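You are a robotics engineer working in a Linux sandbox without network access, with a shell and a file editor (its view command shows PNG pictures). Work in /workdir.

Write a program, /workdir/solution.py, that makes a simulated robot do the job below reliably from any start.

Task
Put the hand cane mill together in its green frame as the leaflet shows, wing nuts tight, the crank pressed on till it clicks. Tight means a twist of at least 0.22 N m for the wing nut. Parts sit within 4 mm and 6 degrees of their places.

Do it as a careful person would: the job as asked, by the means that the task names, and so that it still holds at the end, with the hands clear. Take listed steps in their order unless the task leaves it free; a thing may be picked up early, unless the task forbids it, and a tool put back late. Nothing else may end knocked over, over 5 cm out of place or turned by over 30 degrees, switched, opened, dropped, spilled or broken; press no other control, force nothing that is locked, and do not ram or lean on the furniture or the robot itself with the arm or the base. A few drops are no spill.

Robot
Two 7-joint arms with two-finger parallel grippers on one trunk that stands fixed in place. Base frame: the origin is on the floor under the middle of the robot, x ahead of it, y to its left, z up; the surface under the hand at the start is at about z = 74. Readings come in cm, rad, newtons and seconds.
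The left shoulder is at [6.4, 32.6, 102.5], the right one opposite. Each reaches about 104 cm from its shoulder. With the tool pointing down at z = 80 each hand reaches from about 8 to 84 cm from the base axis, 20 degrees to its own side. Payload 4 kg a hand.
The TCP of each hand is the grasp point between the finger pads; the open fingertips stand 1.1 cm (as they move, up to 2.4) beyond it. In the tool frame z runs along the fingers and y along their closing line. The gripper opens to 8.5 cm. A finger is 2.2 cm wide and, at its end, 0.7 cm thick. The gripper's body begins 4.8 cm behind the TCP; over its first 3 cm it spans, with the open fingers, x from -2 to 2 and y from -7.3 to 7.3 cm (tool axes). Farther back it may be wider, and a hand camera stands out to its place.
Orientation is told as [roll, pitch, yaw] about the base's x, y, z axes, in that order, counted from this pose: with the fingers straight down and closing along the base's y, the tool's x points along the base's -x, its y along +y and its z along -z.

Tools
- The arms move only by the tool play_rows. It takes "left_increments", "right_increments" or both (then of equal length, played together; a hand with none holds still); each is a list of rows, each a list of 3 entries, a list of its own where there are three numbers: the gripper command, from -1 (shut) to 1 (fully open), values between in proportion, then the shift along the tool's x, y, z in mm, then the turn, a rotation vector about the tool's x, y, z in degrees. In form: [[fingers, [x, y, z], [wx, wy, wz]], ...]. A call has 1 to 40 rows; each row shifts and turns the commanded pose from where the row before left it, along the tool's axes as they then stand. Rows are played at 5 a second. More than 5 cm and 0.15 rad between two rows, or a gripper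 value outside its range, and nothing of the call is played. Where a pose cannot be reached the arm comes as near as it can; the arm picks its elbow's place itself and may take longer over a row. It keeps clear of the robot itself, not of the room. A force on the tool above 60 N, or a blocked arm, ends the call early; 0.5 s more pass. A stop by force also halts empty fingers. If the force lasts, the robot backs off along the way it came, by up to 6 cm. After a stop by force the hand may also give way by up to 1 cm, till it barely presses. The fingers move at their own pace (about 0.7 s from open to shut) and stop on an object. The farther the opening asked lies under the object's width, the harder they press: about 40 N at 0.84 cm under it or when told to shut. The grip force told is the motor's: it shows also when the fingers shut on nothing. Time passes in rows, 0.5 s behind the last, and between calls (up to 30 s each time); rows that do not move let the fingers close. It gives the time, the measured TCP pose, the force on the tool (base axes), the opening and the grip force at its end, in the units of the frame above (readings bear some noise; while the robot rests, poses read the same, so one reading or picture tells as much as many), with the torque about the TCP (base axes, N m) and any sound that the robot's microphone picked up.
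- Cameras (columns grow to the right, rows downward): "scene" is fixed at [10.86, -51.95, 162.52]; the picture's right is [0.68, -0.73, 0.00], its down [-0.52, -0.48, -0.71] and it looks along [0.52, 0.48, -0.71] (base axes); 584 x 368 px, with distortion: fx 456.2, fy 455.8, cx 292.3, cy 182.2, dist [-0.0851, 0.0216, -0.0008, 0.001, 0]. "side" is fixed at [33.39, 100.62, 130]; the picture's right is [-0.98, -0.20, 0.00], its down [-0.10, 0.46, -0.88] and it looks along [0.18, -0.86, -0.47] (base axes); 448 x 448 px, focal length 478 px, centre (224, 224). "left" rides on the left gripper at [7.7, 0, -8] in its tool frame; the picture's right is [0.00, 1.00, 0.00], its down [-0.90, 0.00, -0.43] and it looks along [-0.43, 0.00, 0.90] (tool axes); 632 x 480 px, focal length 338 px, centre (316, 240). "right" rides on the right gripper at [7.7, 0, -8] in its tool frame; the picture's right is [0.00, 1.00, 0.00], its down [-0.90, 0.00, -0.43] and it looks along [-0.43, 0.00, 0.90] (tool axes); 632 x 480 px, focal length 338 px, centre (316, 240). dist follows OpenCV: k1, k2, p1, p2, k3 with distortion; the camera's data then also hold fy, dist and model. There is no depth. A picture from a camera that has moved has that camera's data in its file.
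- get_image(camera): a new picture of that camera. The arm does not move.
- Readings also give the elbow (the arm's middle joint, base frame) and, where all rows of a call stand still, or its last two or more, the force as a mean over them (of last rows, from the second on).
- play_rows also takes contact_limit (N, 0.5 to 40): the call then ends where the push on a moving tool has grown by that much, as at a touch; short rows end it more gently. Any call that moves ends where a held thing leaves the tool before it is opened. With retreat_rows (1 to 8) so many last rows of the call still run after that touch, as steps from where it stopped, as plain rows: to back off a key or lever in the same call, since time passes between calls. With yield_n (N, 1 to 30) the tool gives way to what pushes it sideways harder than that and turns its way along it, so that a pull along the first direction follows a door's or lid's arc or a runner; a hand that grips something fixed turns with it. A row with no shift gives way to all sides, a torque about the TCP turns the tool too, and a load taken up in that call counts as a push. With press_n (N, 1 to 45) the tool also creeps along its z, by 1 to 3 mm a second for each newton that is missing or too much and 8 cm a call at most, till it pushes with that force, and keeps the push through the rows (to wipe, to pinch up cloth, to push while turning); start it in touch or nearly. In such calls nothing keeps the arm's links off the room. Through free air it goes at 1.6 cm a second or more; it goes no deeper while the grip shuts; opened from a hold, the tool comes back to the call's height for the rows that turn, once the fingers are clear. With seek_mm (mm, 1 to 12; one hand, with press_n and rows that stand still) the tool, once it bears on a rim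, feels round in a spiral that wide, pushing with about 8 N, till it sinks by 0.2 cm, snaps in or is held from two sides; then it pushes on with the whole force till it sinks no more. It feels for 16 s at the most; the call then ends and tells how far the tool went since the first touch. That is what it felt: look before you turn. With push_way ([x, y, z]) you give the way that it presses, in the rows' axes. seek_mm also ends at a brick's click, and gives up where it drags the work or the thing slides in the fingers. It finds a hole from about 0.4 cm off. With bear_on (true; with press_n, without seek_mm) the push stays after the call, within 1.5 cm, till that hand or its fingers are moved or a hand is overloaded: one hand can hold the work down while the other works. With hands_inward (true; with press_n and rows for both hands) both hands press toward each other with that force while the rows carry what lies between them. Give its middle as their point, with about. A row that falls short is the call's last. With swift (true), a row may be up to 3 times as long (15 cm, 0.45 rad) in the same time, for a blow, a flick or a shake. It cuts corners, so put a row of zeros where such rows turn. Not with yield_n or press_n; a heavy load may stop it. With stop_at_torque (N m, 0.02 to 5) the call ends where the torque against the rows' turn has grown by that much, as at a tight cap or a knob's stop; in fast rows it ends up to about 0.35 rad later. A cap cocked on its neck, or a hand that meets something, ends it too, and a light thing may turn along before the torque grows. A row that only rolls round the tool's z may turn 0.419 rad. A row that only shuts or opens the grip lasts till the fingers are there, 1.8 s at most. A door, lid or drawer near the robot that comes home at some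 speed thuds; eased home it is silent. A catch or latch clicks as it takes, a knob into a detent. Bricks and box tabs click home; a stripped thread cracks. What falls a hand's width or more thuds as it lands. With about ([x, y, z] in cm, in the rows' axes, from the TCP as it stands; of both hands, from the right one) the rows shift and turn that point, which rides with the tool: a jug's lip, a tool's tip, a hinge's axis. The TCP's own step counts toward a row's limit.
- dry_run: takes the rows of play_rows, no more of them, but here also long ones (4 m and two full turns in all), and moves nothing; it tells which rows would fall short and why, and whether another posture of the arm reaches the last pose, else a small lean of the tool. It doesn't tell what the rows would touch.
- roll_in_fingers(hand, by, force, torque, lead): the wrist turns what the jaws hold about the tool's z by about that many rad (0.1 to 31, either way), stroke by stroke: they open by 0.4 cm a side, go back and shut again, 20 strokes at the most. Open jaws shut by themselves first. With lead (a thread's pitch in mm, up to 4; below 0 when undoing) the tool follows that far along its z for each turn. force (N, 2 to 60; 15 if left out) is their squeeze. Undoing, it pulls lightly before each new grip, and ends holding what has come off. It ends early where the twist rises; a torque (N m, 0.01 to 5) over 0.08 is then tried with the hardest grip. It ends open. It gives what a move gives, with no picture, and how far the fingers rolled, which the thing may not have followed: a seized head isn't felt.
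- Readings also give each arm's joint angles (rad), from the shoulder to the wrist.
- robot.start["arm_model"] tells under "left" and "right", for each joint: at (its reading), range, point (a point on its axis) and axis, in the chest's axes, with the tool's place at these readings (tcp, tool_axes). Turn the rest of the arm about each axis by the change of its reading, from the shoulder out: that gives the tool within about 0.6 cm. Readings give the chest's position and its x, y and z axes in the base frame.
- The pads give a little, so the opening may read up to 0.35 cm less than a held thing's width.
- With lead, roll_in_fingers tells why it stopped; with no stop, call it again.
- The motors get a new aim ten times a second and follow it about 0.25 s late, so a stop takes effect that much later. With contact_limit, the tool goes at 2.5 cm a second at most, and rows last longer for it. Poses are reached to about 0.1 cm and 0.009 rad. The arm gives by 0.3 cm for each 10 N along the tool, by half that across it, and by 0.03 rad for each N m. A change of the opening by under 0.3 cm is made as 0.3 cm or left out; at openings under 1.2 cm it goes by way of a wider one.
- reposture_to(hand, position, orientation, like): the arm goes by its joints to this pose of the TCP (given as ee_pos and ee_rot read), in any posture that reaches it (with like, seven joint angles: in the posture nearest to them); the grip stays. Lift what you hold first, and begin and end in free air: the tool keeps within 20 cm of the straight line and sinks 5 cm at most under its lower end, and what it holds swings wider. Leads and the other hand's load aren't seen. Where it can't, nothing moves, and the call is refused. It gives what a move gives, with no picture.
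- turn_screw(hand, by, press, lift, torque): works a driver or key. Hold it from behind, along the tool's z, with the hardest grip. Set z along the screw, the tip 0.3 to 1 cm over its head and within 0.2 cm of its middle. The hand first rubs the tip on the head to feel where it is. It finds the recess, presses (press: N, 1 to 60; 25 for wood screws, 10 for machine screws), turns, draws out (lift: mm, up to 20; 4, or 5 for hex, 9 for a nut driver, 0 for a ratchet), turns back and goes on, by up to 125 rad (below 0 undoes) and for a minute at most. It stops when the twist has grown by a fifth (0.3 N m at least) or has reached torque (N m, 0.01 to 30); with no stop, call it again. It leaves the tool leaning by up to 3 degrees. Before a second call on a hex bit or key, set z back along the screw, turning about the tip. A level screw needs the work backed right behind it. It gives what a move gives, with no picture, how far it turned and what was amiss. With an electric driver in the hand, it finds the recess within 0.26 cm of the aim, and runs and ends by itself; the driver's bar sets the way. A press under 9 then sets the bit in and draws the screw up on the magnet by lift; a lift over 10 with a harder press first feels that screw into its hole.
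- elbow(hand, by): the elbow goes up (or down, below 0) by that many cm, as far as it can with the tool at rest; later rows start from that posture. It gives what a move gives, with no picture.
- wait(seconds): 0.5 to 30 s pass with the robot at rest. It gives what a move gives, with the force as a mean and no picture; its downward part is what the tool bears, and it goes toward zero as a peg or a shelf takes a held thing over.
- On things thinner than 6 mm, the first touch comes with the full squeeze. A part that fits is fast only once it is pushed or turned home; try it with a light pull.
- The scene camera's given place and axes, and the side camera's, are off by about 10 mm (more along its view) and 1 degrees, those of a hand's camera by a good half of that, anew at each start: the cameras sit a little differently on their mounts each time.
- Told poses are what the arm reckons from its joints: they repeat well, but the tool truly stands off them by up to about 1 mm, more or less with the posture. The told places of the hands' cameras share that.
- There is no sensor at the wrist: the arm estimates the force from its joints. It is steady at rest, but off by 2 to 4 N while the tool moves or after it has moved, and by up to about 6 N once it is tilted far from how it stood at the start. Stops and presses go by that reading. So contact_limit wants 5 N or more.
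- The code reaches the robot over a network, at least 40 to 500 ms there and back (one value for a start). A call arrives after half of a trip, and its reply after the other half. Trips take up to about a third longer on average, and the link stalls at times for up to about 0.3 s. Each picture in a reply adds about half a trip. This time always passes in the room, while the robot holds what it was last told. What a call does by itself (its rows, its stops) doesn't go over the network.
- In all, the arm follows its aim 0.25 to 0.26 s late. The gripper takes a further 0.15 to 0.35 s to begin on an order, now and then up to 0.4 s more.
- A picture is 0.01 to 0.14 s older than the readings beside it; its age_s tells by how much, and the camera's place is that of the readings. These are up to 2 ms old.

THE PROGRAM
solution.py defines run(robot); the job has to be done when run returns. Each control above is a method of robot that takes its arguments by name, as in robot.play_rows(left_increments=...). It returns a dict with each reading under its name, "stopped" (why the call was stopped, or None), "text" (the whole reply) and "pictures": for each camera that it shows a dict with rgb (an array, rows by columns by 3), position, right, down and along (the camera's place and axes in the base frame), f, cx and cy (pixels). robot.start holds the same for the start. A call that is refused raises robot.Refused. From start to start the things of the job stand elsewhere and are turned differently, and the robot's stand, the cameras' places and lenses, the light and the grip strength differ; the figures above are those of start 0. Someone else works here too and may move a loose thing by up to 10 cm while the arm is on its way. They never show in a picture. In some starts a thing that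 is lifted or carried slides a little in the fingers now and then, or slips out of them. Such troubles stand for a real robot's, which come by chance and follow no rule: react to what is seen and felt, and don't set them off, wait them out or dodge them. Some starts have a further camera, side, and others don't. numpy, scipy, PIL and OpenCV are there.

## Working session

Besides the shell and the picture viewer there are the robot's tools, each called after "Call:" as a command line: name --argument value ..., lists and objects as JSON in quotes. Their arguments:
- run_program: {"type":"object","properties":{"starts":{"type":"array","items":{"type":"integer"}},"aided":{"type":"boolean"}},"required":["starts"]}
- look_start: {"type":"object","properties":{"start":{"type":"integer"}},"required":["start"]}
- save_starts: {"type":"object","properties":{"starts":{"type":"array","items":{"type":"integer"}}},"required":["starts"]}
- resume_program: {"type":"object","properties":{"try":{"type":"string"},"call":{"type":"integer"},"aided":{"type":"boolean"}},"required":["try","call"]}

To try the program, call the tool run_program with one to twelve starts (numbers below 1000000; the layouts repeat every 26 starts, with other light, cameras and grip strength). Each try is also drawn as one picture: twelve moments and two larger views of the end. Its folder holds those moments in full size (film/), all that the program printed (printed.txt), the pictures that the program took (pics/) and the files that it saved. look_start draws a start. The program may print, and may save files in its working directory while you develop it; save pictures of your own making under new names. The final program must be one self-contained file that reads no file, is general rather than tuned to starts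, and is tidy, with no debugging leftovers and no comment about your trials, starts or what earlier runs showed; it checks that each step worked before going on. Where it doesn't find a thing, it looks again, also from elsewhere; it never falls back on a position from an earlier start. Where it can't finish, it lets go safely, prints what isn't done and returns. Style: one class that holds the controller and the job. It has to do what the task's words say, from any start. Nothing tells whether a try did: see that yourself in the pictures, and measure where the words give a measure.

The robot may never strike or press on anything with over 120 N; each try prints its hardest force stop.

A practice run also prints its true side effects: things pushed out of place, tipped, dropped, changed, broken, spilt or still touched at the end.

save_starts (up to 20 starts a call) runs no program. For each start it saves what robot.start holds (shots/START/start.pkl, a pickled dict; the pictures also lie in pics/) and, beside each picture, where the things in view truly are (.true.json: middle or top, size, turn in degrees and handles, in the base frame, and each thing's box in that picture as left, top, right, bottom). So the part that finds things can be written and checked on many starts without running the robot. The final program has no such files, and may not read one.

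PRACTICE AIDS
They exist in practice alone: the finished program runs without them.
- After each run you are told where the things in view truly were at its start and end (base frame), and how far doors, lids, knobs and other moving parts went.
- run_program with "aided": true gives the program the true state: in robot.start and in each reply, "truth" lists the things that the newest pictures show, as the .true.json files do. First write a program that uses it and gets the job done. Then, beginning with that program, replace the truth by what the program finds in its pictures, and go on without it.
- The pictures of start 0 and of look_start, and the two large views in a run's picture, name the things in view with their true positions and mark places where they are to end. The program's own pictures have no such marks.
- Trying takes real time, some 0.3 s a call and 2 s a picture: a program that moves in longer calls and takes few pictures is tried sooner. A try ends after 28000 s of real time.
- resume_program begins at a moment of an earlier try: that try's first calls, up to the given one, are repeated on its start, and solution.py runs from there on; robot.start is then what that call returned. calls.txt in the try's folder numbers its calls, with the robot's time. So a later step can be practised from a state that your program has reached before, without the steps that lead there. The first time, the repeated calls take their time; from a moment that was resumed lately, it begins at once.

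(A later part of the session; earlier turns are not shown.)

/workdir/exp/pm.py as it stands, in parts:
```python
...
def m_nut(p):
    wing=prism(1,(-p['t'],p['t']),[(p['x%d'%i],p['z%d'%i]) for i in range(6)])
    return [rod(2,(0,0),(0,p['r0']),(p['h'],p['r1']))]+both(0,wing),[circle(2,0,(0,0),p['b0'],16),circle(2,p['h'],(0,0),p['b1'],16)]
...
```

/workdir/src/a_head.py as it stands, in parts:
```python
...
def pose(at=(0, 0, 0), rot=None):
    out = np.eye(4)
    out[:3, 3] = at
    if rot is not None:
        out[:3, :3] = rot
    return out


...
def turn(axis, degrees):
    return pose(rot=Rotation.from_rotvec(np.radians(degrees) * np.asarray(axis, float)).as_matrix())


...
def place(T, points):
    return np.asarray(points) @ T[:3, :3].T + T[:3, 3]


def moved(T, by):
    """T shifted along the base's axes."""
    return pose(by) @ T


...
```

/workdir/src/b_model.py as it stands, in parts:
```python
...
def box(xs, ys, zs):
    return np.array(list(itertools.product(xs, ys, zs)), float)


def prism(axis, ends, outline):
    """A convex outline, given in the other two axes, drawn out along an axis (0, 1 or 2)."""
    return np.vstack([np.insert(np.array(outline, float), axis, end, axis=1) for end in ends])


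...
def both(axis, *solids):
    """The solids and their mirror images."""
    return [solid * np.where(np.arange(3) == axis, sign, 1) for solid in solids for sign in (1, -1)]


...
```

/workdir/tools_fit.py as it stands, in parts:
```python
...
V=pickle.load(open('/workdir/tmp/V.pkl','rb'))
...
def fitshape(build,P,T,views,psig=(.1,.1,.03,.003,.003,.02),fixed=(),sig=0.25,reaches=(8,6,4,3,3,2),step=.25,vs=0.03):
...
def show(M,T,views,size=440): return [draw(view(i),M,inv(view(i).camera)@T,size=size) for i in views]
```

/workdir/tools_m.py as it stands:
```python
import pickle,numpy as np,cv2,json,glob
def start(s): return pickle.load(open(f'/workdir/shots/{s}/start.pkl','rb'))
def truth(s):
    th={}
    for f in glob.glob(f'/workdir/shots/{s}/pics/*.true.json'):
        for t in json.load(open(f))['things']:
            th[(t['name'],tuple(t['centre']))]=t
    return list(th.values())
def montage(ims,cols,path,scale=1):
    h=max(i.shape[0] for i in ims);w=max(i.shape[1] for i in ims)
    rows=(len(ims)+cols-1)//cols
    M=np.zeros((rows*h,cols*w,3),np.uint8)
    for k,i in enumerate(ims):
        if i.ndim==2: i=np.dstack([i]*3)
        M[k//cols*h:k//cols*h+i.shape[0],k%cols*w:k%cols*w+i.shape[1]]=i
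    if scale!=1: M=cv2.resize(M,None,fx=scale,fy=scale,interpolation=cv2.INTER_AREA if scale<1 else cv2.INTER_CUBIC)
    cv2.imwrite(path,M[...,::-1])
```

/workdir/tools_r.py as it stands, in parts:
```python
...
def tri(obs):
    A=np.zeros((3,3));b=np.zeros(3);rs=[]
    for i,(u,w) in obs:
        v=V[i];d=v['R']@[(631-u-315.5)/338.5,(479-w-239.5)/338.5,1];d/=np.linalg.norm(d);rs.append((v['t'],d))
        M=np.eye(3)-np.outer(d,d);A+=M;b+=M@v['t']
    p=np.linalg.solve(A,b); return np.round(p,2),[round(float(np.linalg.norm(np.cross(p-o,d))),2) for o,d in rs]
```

View /workdir/tmp/a.png

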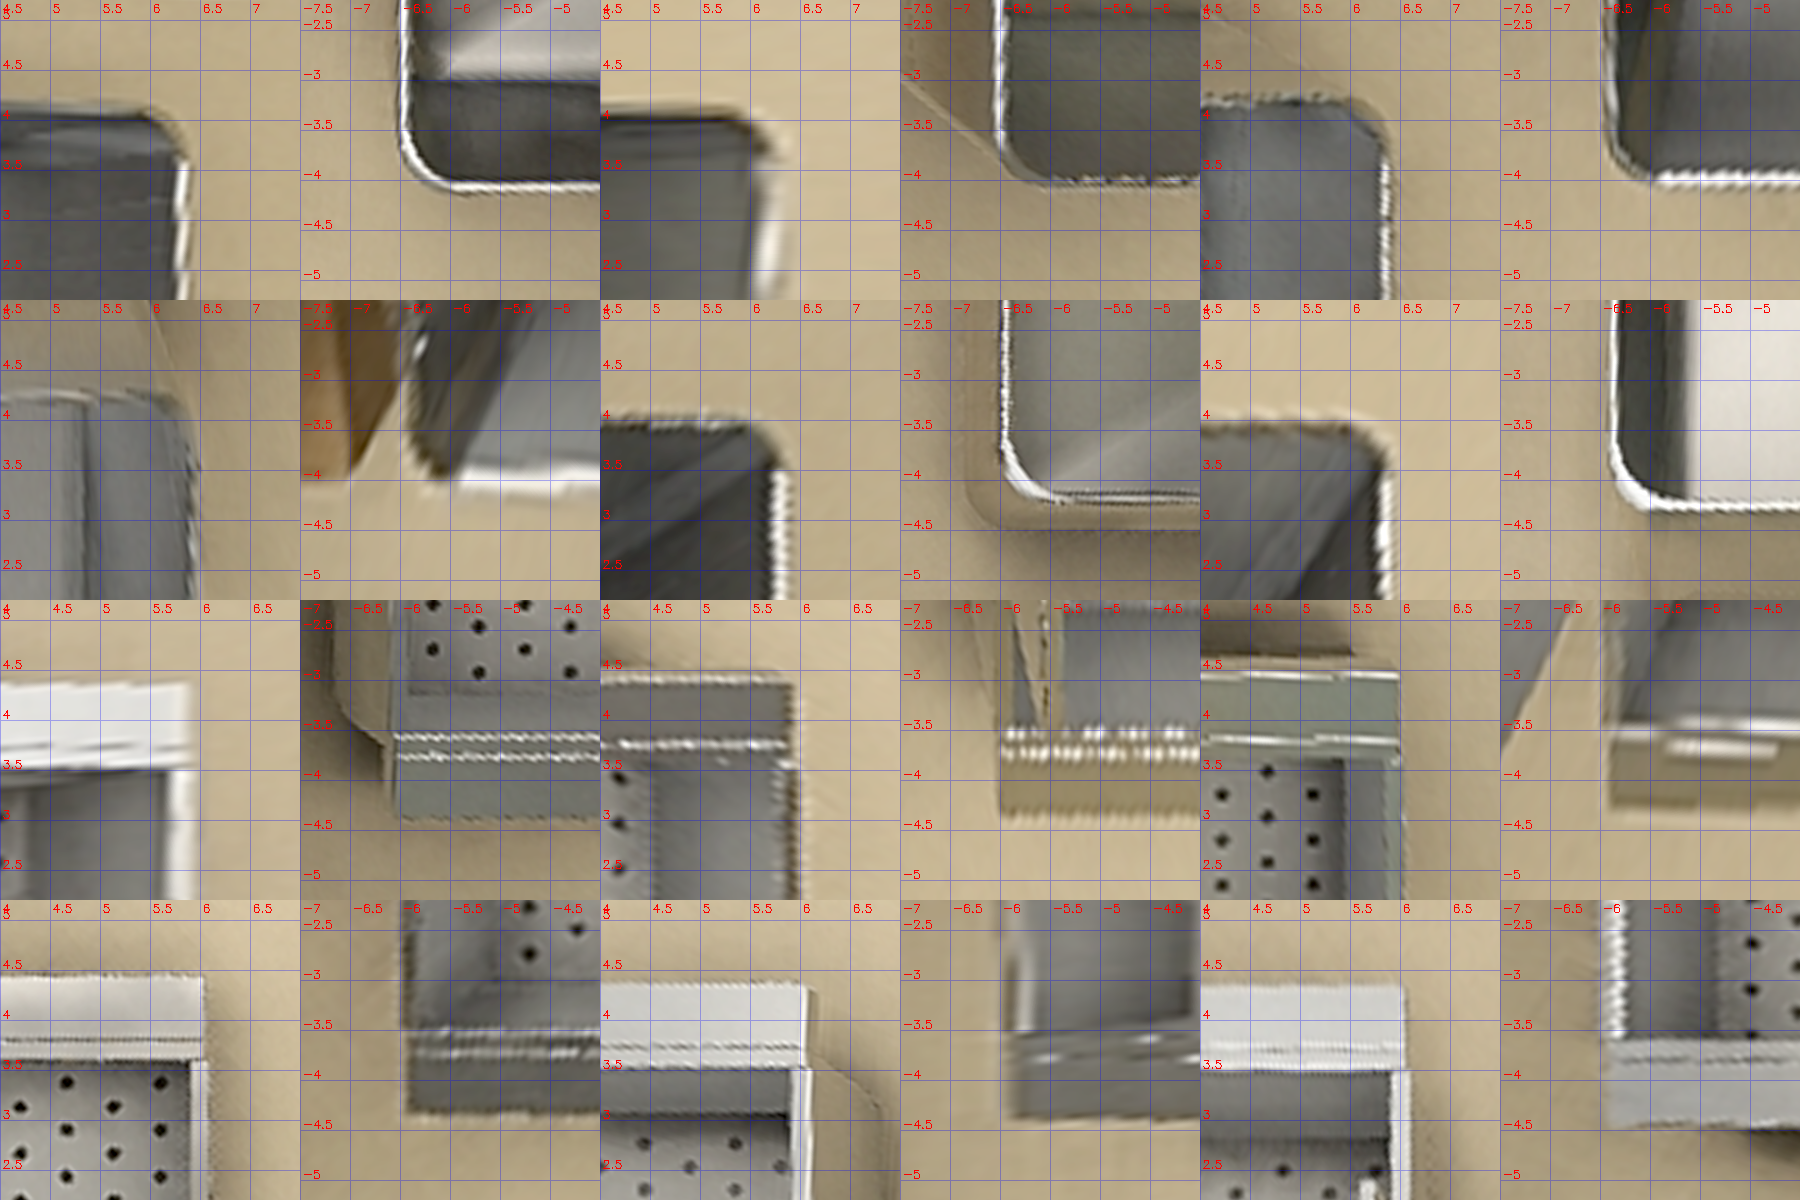

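```bash
cd /workdir; python - <<'E'
from tools_fit import *
import tools_r as tr
PP=pickle.load(open('tmp/parts2.pkl','rb'))
ims=[]
P,T,M=fitshape(m_nut,dict(PP['nut'][0],t=.15),moved(PP['nut'][1],(0,0,-.03)),range(105,114),psig=(.1,.1,.1,.05,.05,.05),fixed=('t',),sig=.06,reaches=(4,3,3,2),step=.1,vs=.02);ims+=show(M,T,[105,106,107,108,110,111,112,113]);print(T, 'low',place(T,M.corners)[:,2].min(), 'wings',[place(T,s)[:,2].min() for s in m_nut(P)[0]])
PP['nut']=(P,T)
def m_rest(p):
    S=[box((-p['a'],p['a']),(-p['b'],p['b']),(0,p['t']))]+both(1,box((-p['c'],p['c']),(p['y0'],p['y1']),(p['t'],p['h'])))
    S+=both(0,*both(1,*[box((4.1+s*p['u0'],4.1+s*p['u1']),(p['v0'],p['v1']),(p['h'],p['top'])) for s in (1,-1)]))
    return S,[]
Tr=pose([54.83,20.81,74],PP['lroll'][1][:3,:3])
P,T,M=fitshape(m_rest,dict(a=6.8,b=7.0,t=.6,c=6.2,y0=5.15,y1=6.05,h=2.95,u0=.75,u1=1.2,v0=5.1,v1=6.1,top=3.8),Tr,range(53,68),sig=.3,reaches=(8,6,4,3));ims+=show(M,T,[54,58,62,64])
montage(ims,4,'tmp/a.png')
pickle.dump(PP,open('tmp/parts2.pkl','wb'))
montage([V[i]['rgb'][::-1,::-1] for i in (16,18,19,37,38,42)],3,'tmp/b.png',1.0)
E
```

```text
r0=0.85 r1=0.64 h=1.11 b0=0.42 b1=0.34 x0=0.80 z0=0.30 x1=1.31 z1=0.61 x2=1.70 z2=1.51 x3=1.50 z3=2.11 x4=0.90 z4=2.01 x5=0.50 z5=1.11
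pose [41.477 -7.535 74.754] [ 0.277 -0.106 -6.299]
[[ 0.919  0.12  -0.376 41.477]
 [-0.342 -0.232 -0.91  -7.535]
 [-0.196  0.965 -0.172 74.754]
 [ 0.     0.     0.     1.   ]] low 73.91805863320987 wings [np.float64(73.91805863320987), np.float64(73.95137750926682), np.float64(74.43869607681225)]
a=6.82 b=7.01 t=0.50 c=5.99 y0=5.12 y1=6.09 h=2.91 u0=0.84 u1=1.26 v0=5.10 v1=6.12 top=3.71
pose [54.781 20.806 74.015] [-0.003  0.032  0.021]
```

View /workdir/tmp/a.png

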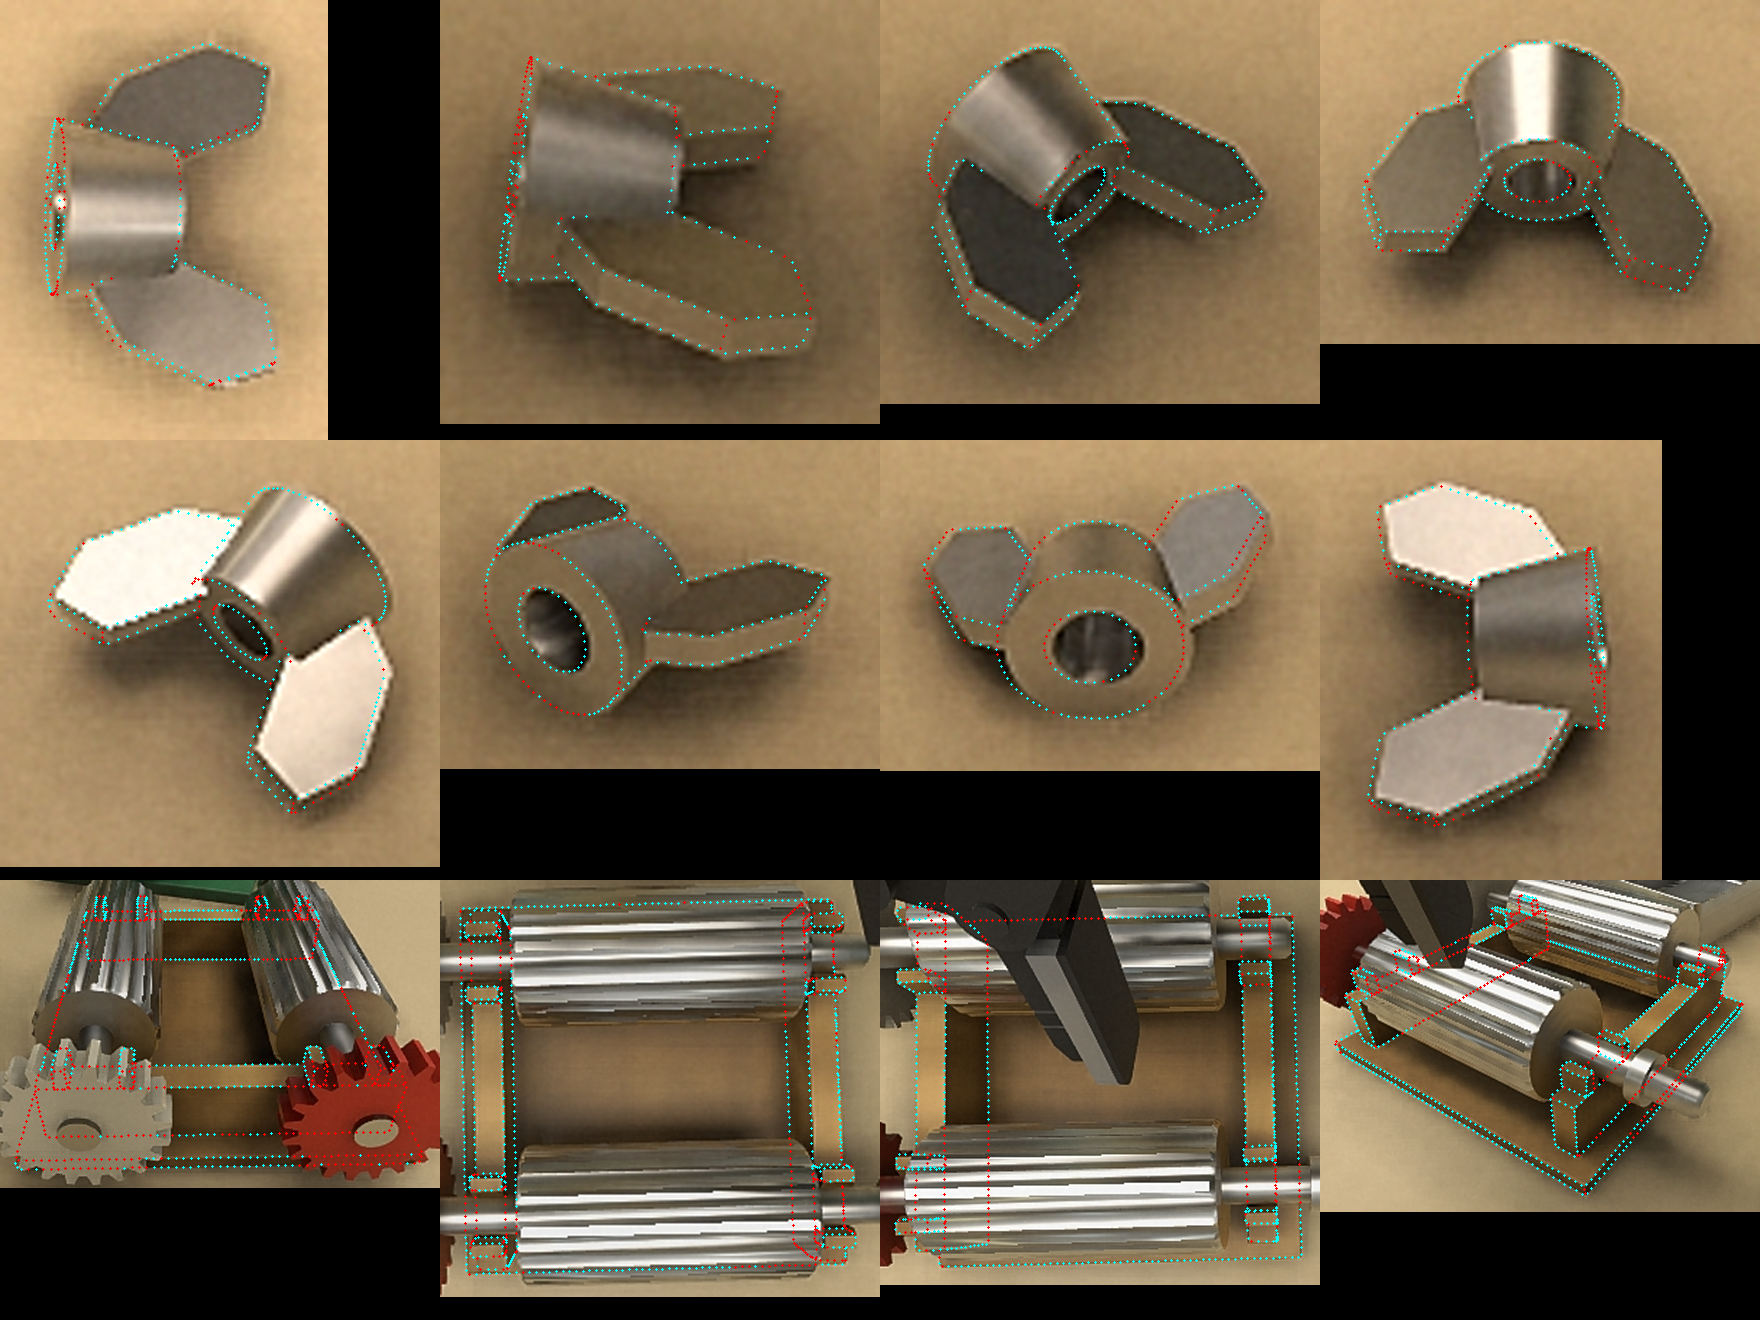

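View /workdir/tmp/b.png

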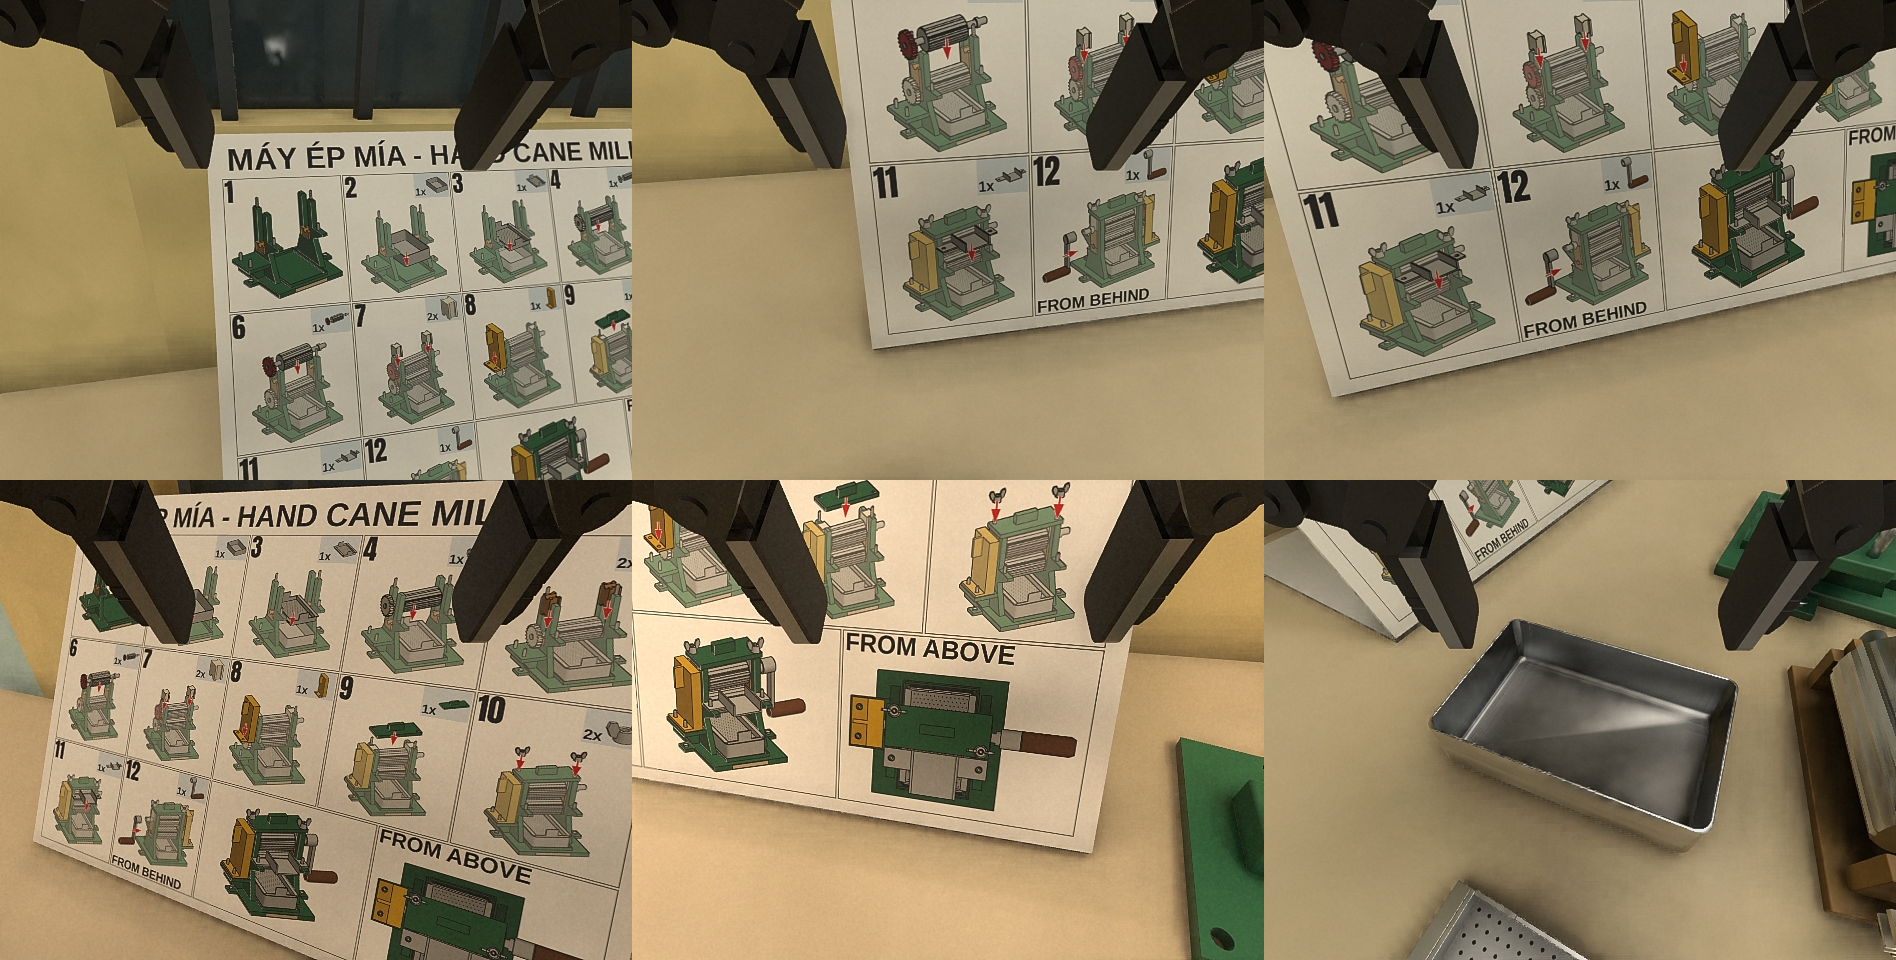

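```bash
cd /workdir; python - <<'E'
from tools_fit import *
import tools_r as tr
print(tr.tri([(18,(240,349)),(19,(70,397)),(37,(33,361)),(42,(133,158))]))
v=V[38];d=v['R']@[(631-461-315.5)/338.5,(479-372-239.5)/338.5,1];print(v['t']+d*(74.1-v['t'][2])/d[2])
def m_card(p):
    return [prism(1,(-p['w'],p['w']),[(0,p['z0']),(p['x'],p['h']),(2*p['x'],p['z0'])])],[]
a=tr.tri([(18,(240,349)),(19,(70,397)),(37,(33,361)),(42,(133,158))])[0];b=v['t']+d*(74.1-v['t'][2])/d[2]
yaw=np.degrees(np.arctan2(-(a-b)[0],(a-b)[1]));print(yaw,np.linalg.norm(a-b))
T=pose(np.r_[(a+b)[:2]/2,74])@turn(Z,yaw)
ims=[]
P,T,M=fitshape(m_card,dict(w=np.linalg.norm(a-b)/2,x=10.2,h=28,z0=.1),T,[3,4,16,17,18,19,23,24,25,37,38,42,8,9],sig=1.5,reaches=(20,14,8,6,4,3),step=.7);ims+=show(M,T,[3,4,16,25,37,38,42,8])
montage(ims,4,'tmp/a.png')
S=pickle.load(open('runs/007_start1/shots.pkl','rb'))
print([(s['cam'],s['tag'],s.get('w')) for s in S])
montage([s['rgb'][::-1,::-1][:260] for s in S if s['cam']=='left'][:12],3,'tmp/b.png')
E
```

```text
(array([86.53, 26.91, 74.41]), [0.05, 0.03, 0.01, 0.02])
[ 86.257 -15.269  74.1  ]
-0.37034530484885786 42.180920771187694
w=21.07 x=15.22? h=26.66? z0=0.47
pose [86.357  5.922 74.   ] [ 0.038  0.034 -0.286]
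[('right', (0, 1), 8.53), ('left', '', None), ('right', (90, 1), 8.53), ('left', '', None), ('right', (90, 0), 4.28), ('left', '', None), ('right', (90, -1), 0.0), ('left', '', None), ('right', (-90, 1), 8.53), ('left', '', None), ('right', (-45, -1), 0.0), ('left', '', None), ('right', (180, 1), 8.49), ('left', '', None), ('left', ('g', 1), 8.49), ('left', ('g', 0.8), 7.69), ('left', ('g', 0.6), 6.79), ('left', ('g', 0.4), 6.01), ('left', ('g', 0.2), 5.08), ('left', ('g', 0), 4.28), ('left', ('g', -0.2), 3.41), ('left', ('g', -0.4), 2.6), ('left', ('g', -0.6), 1.67), ('left', ('g', -0.8), 0.78), ('left', ('g', -1), 0.0), ('left', ('g', -0.8), 0.81), ('left', ('g', -0.6), 1.67), ('left', ('g', 0), 4.28), ('left', ('g', 1), 8.53)]
```

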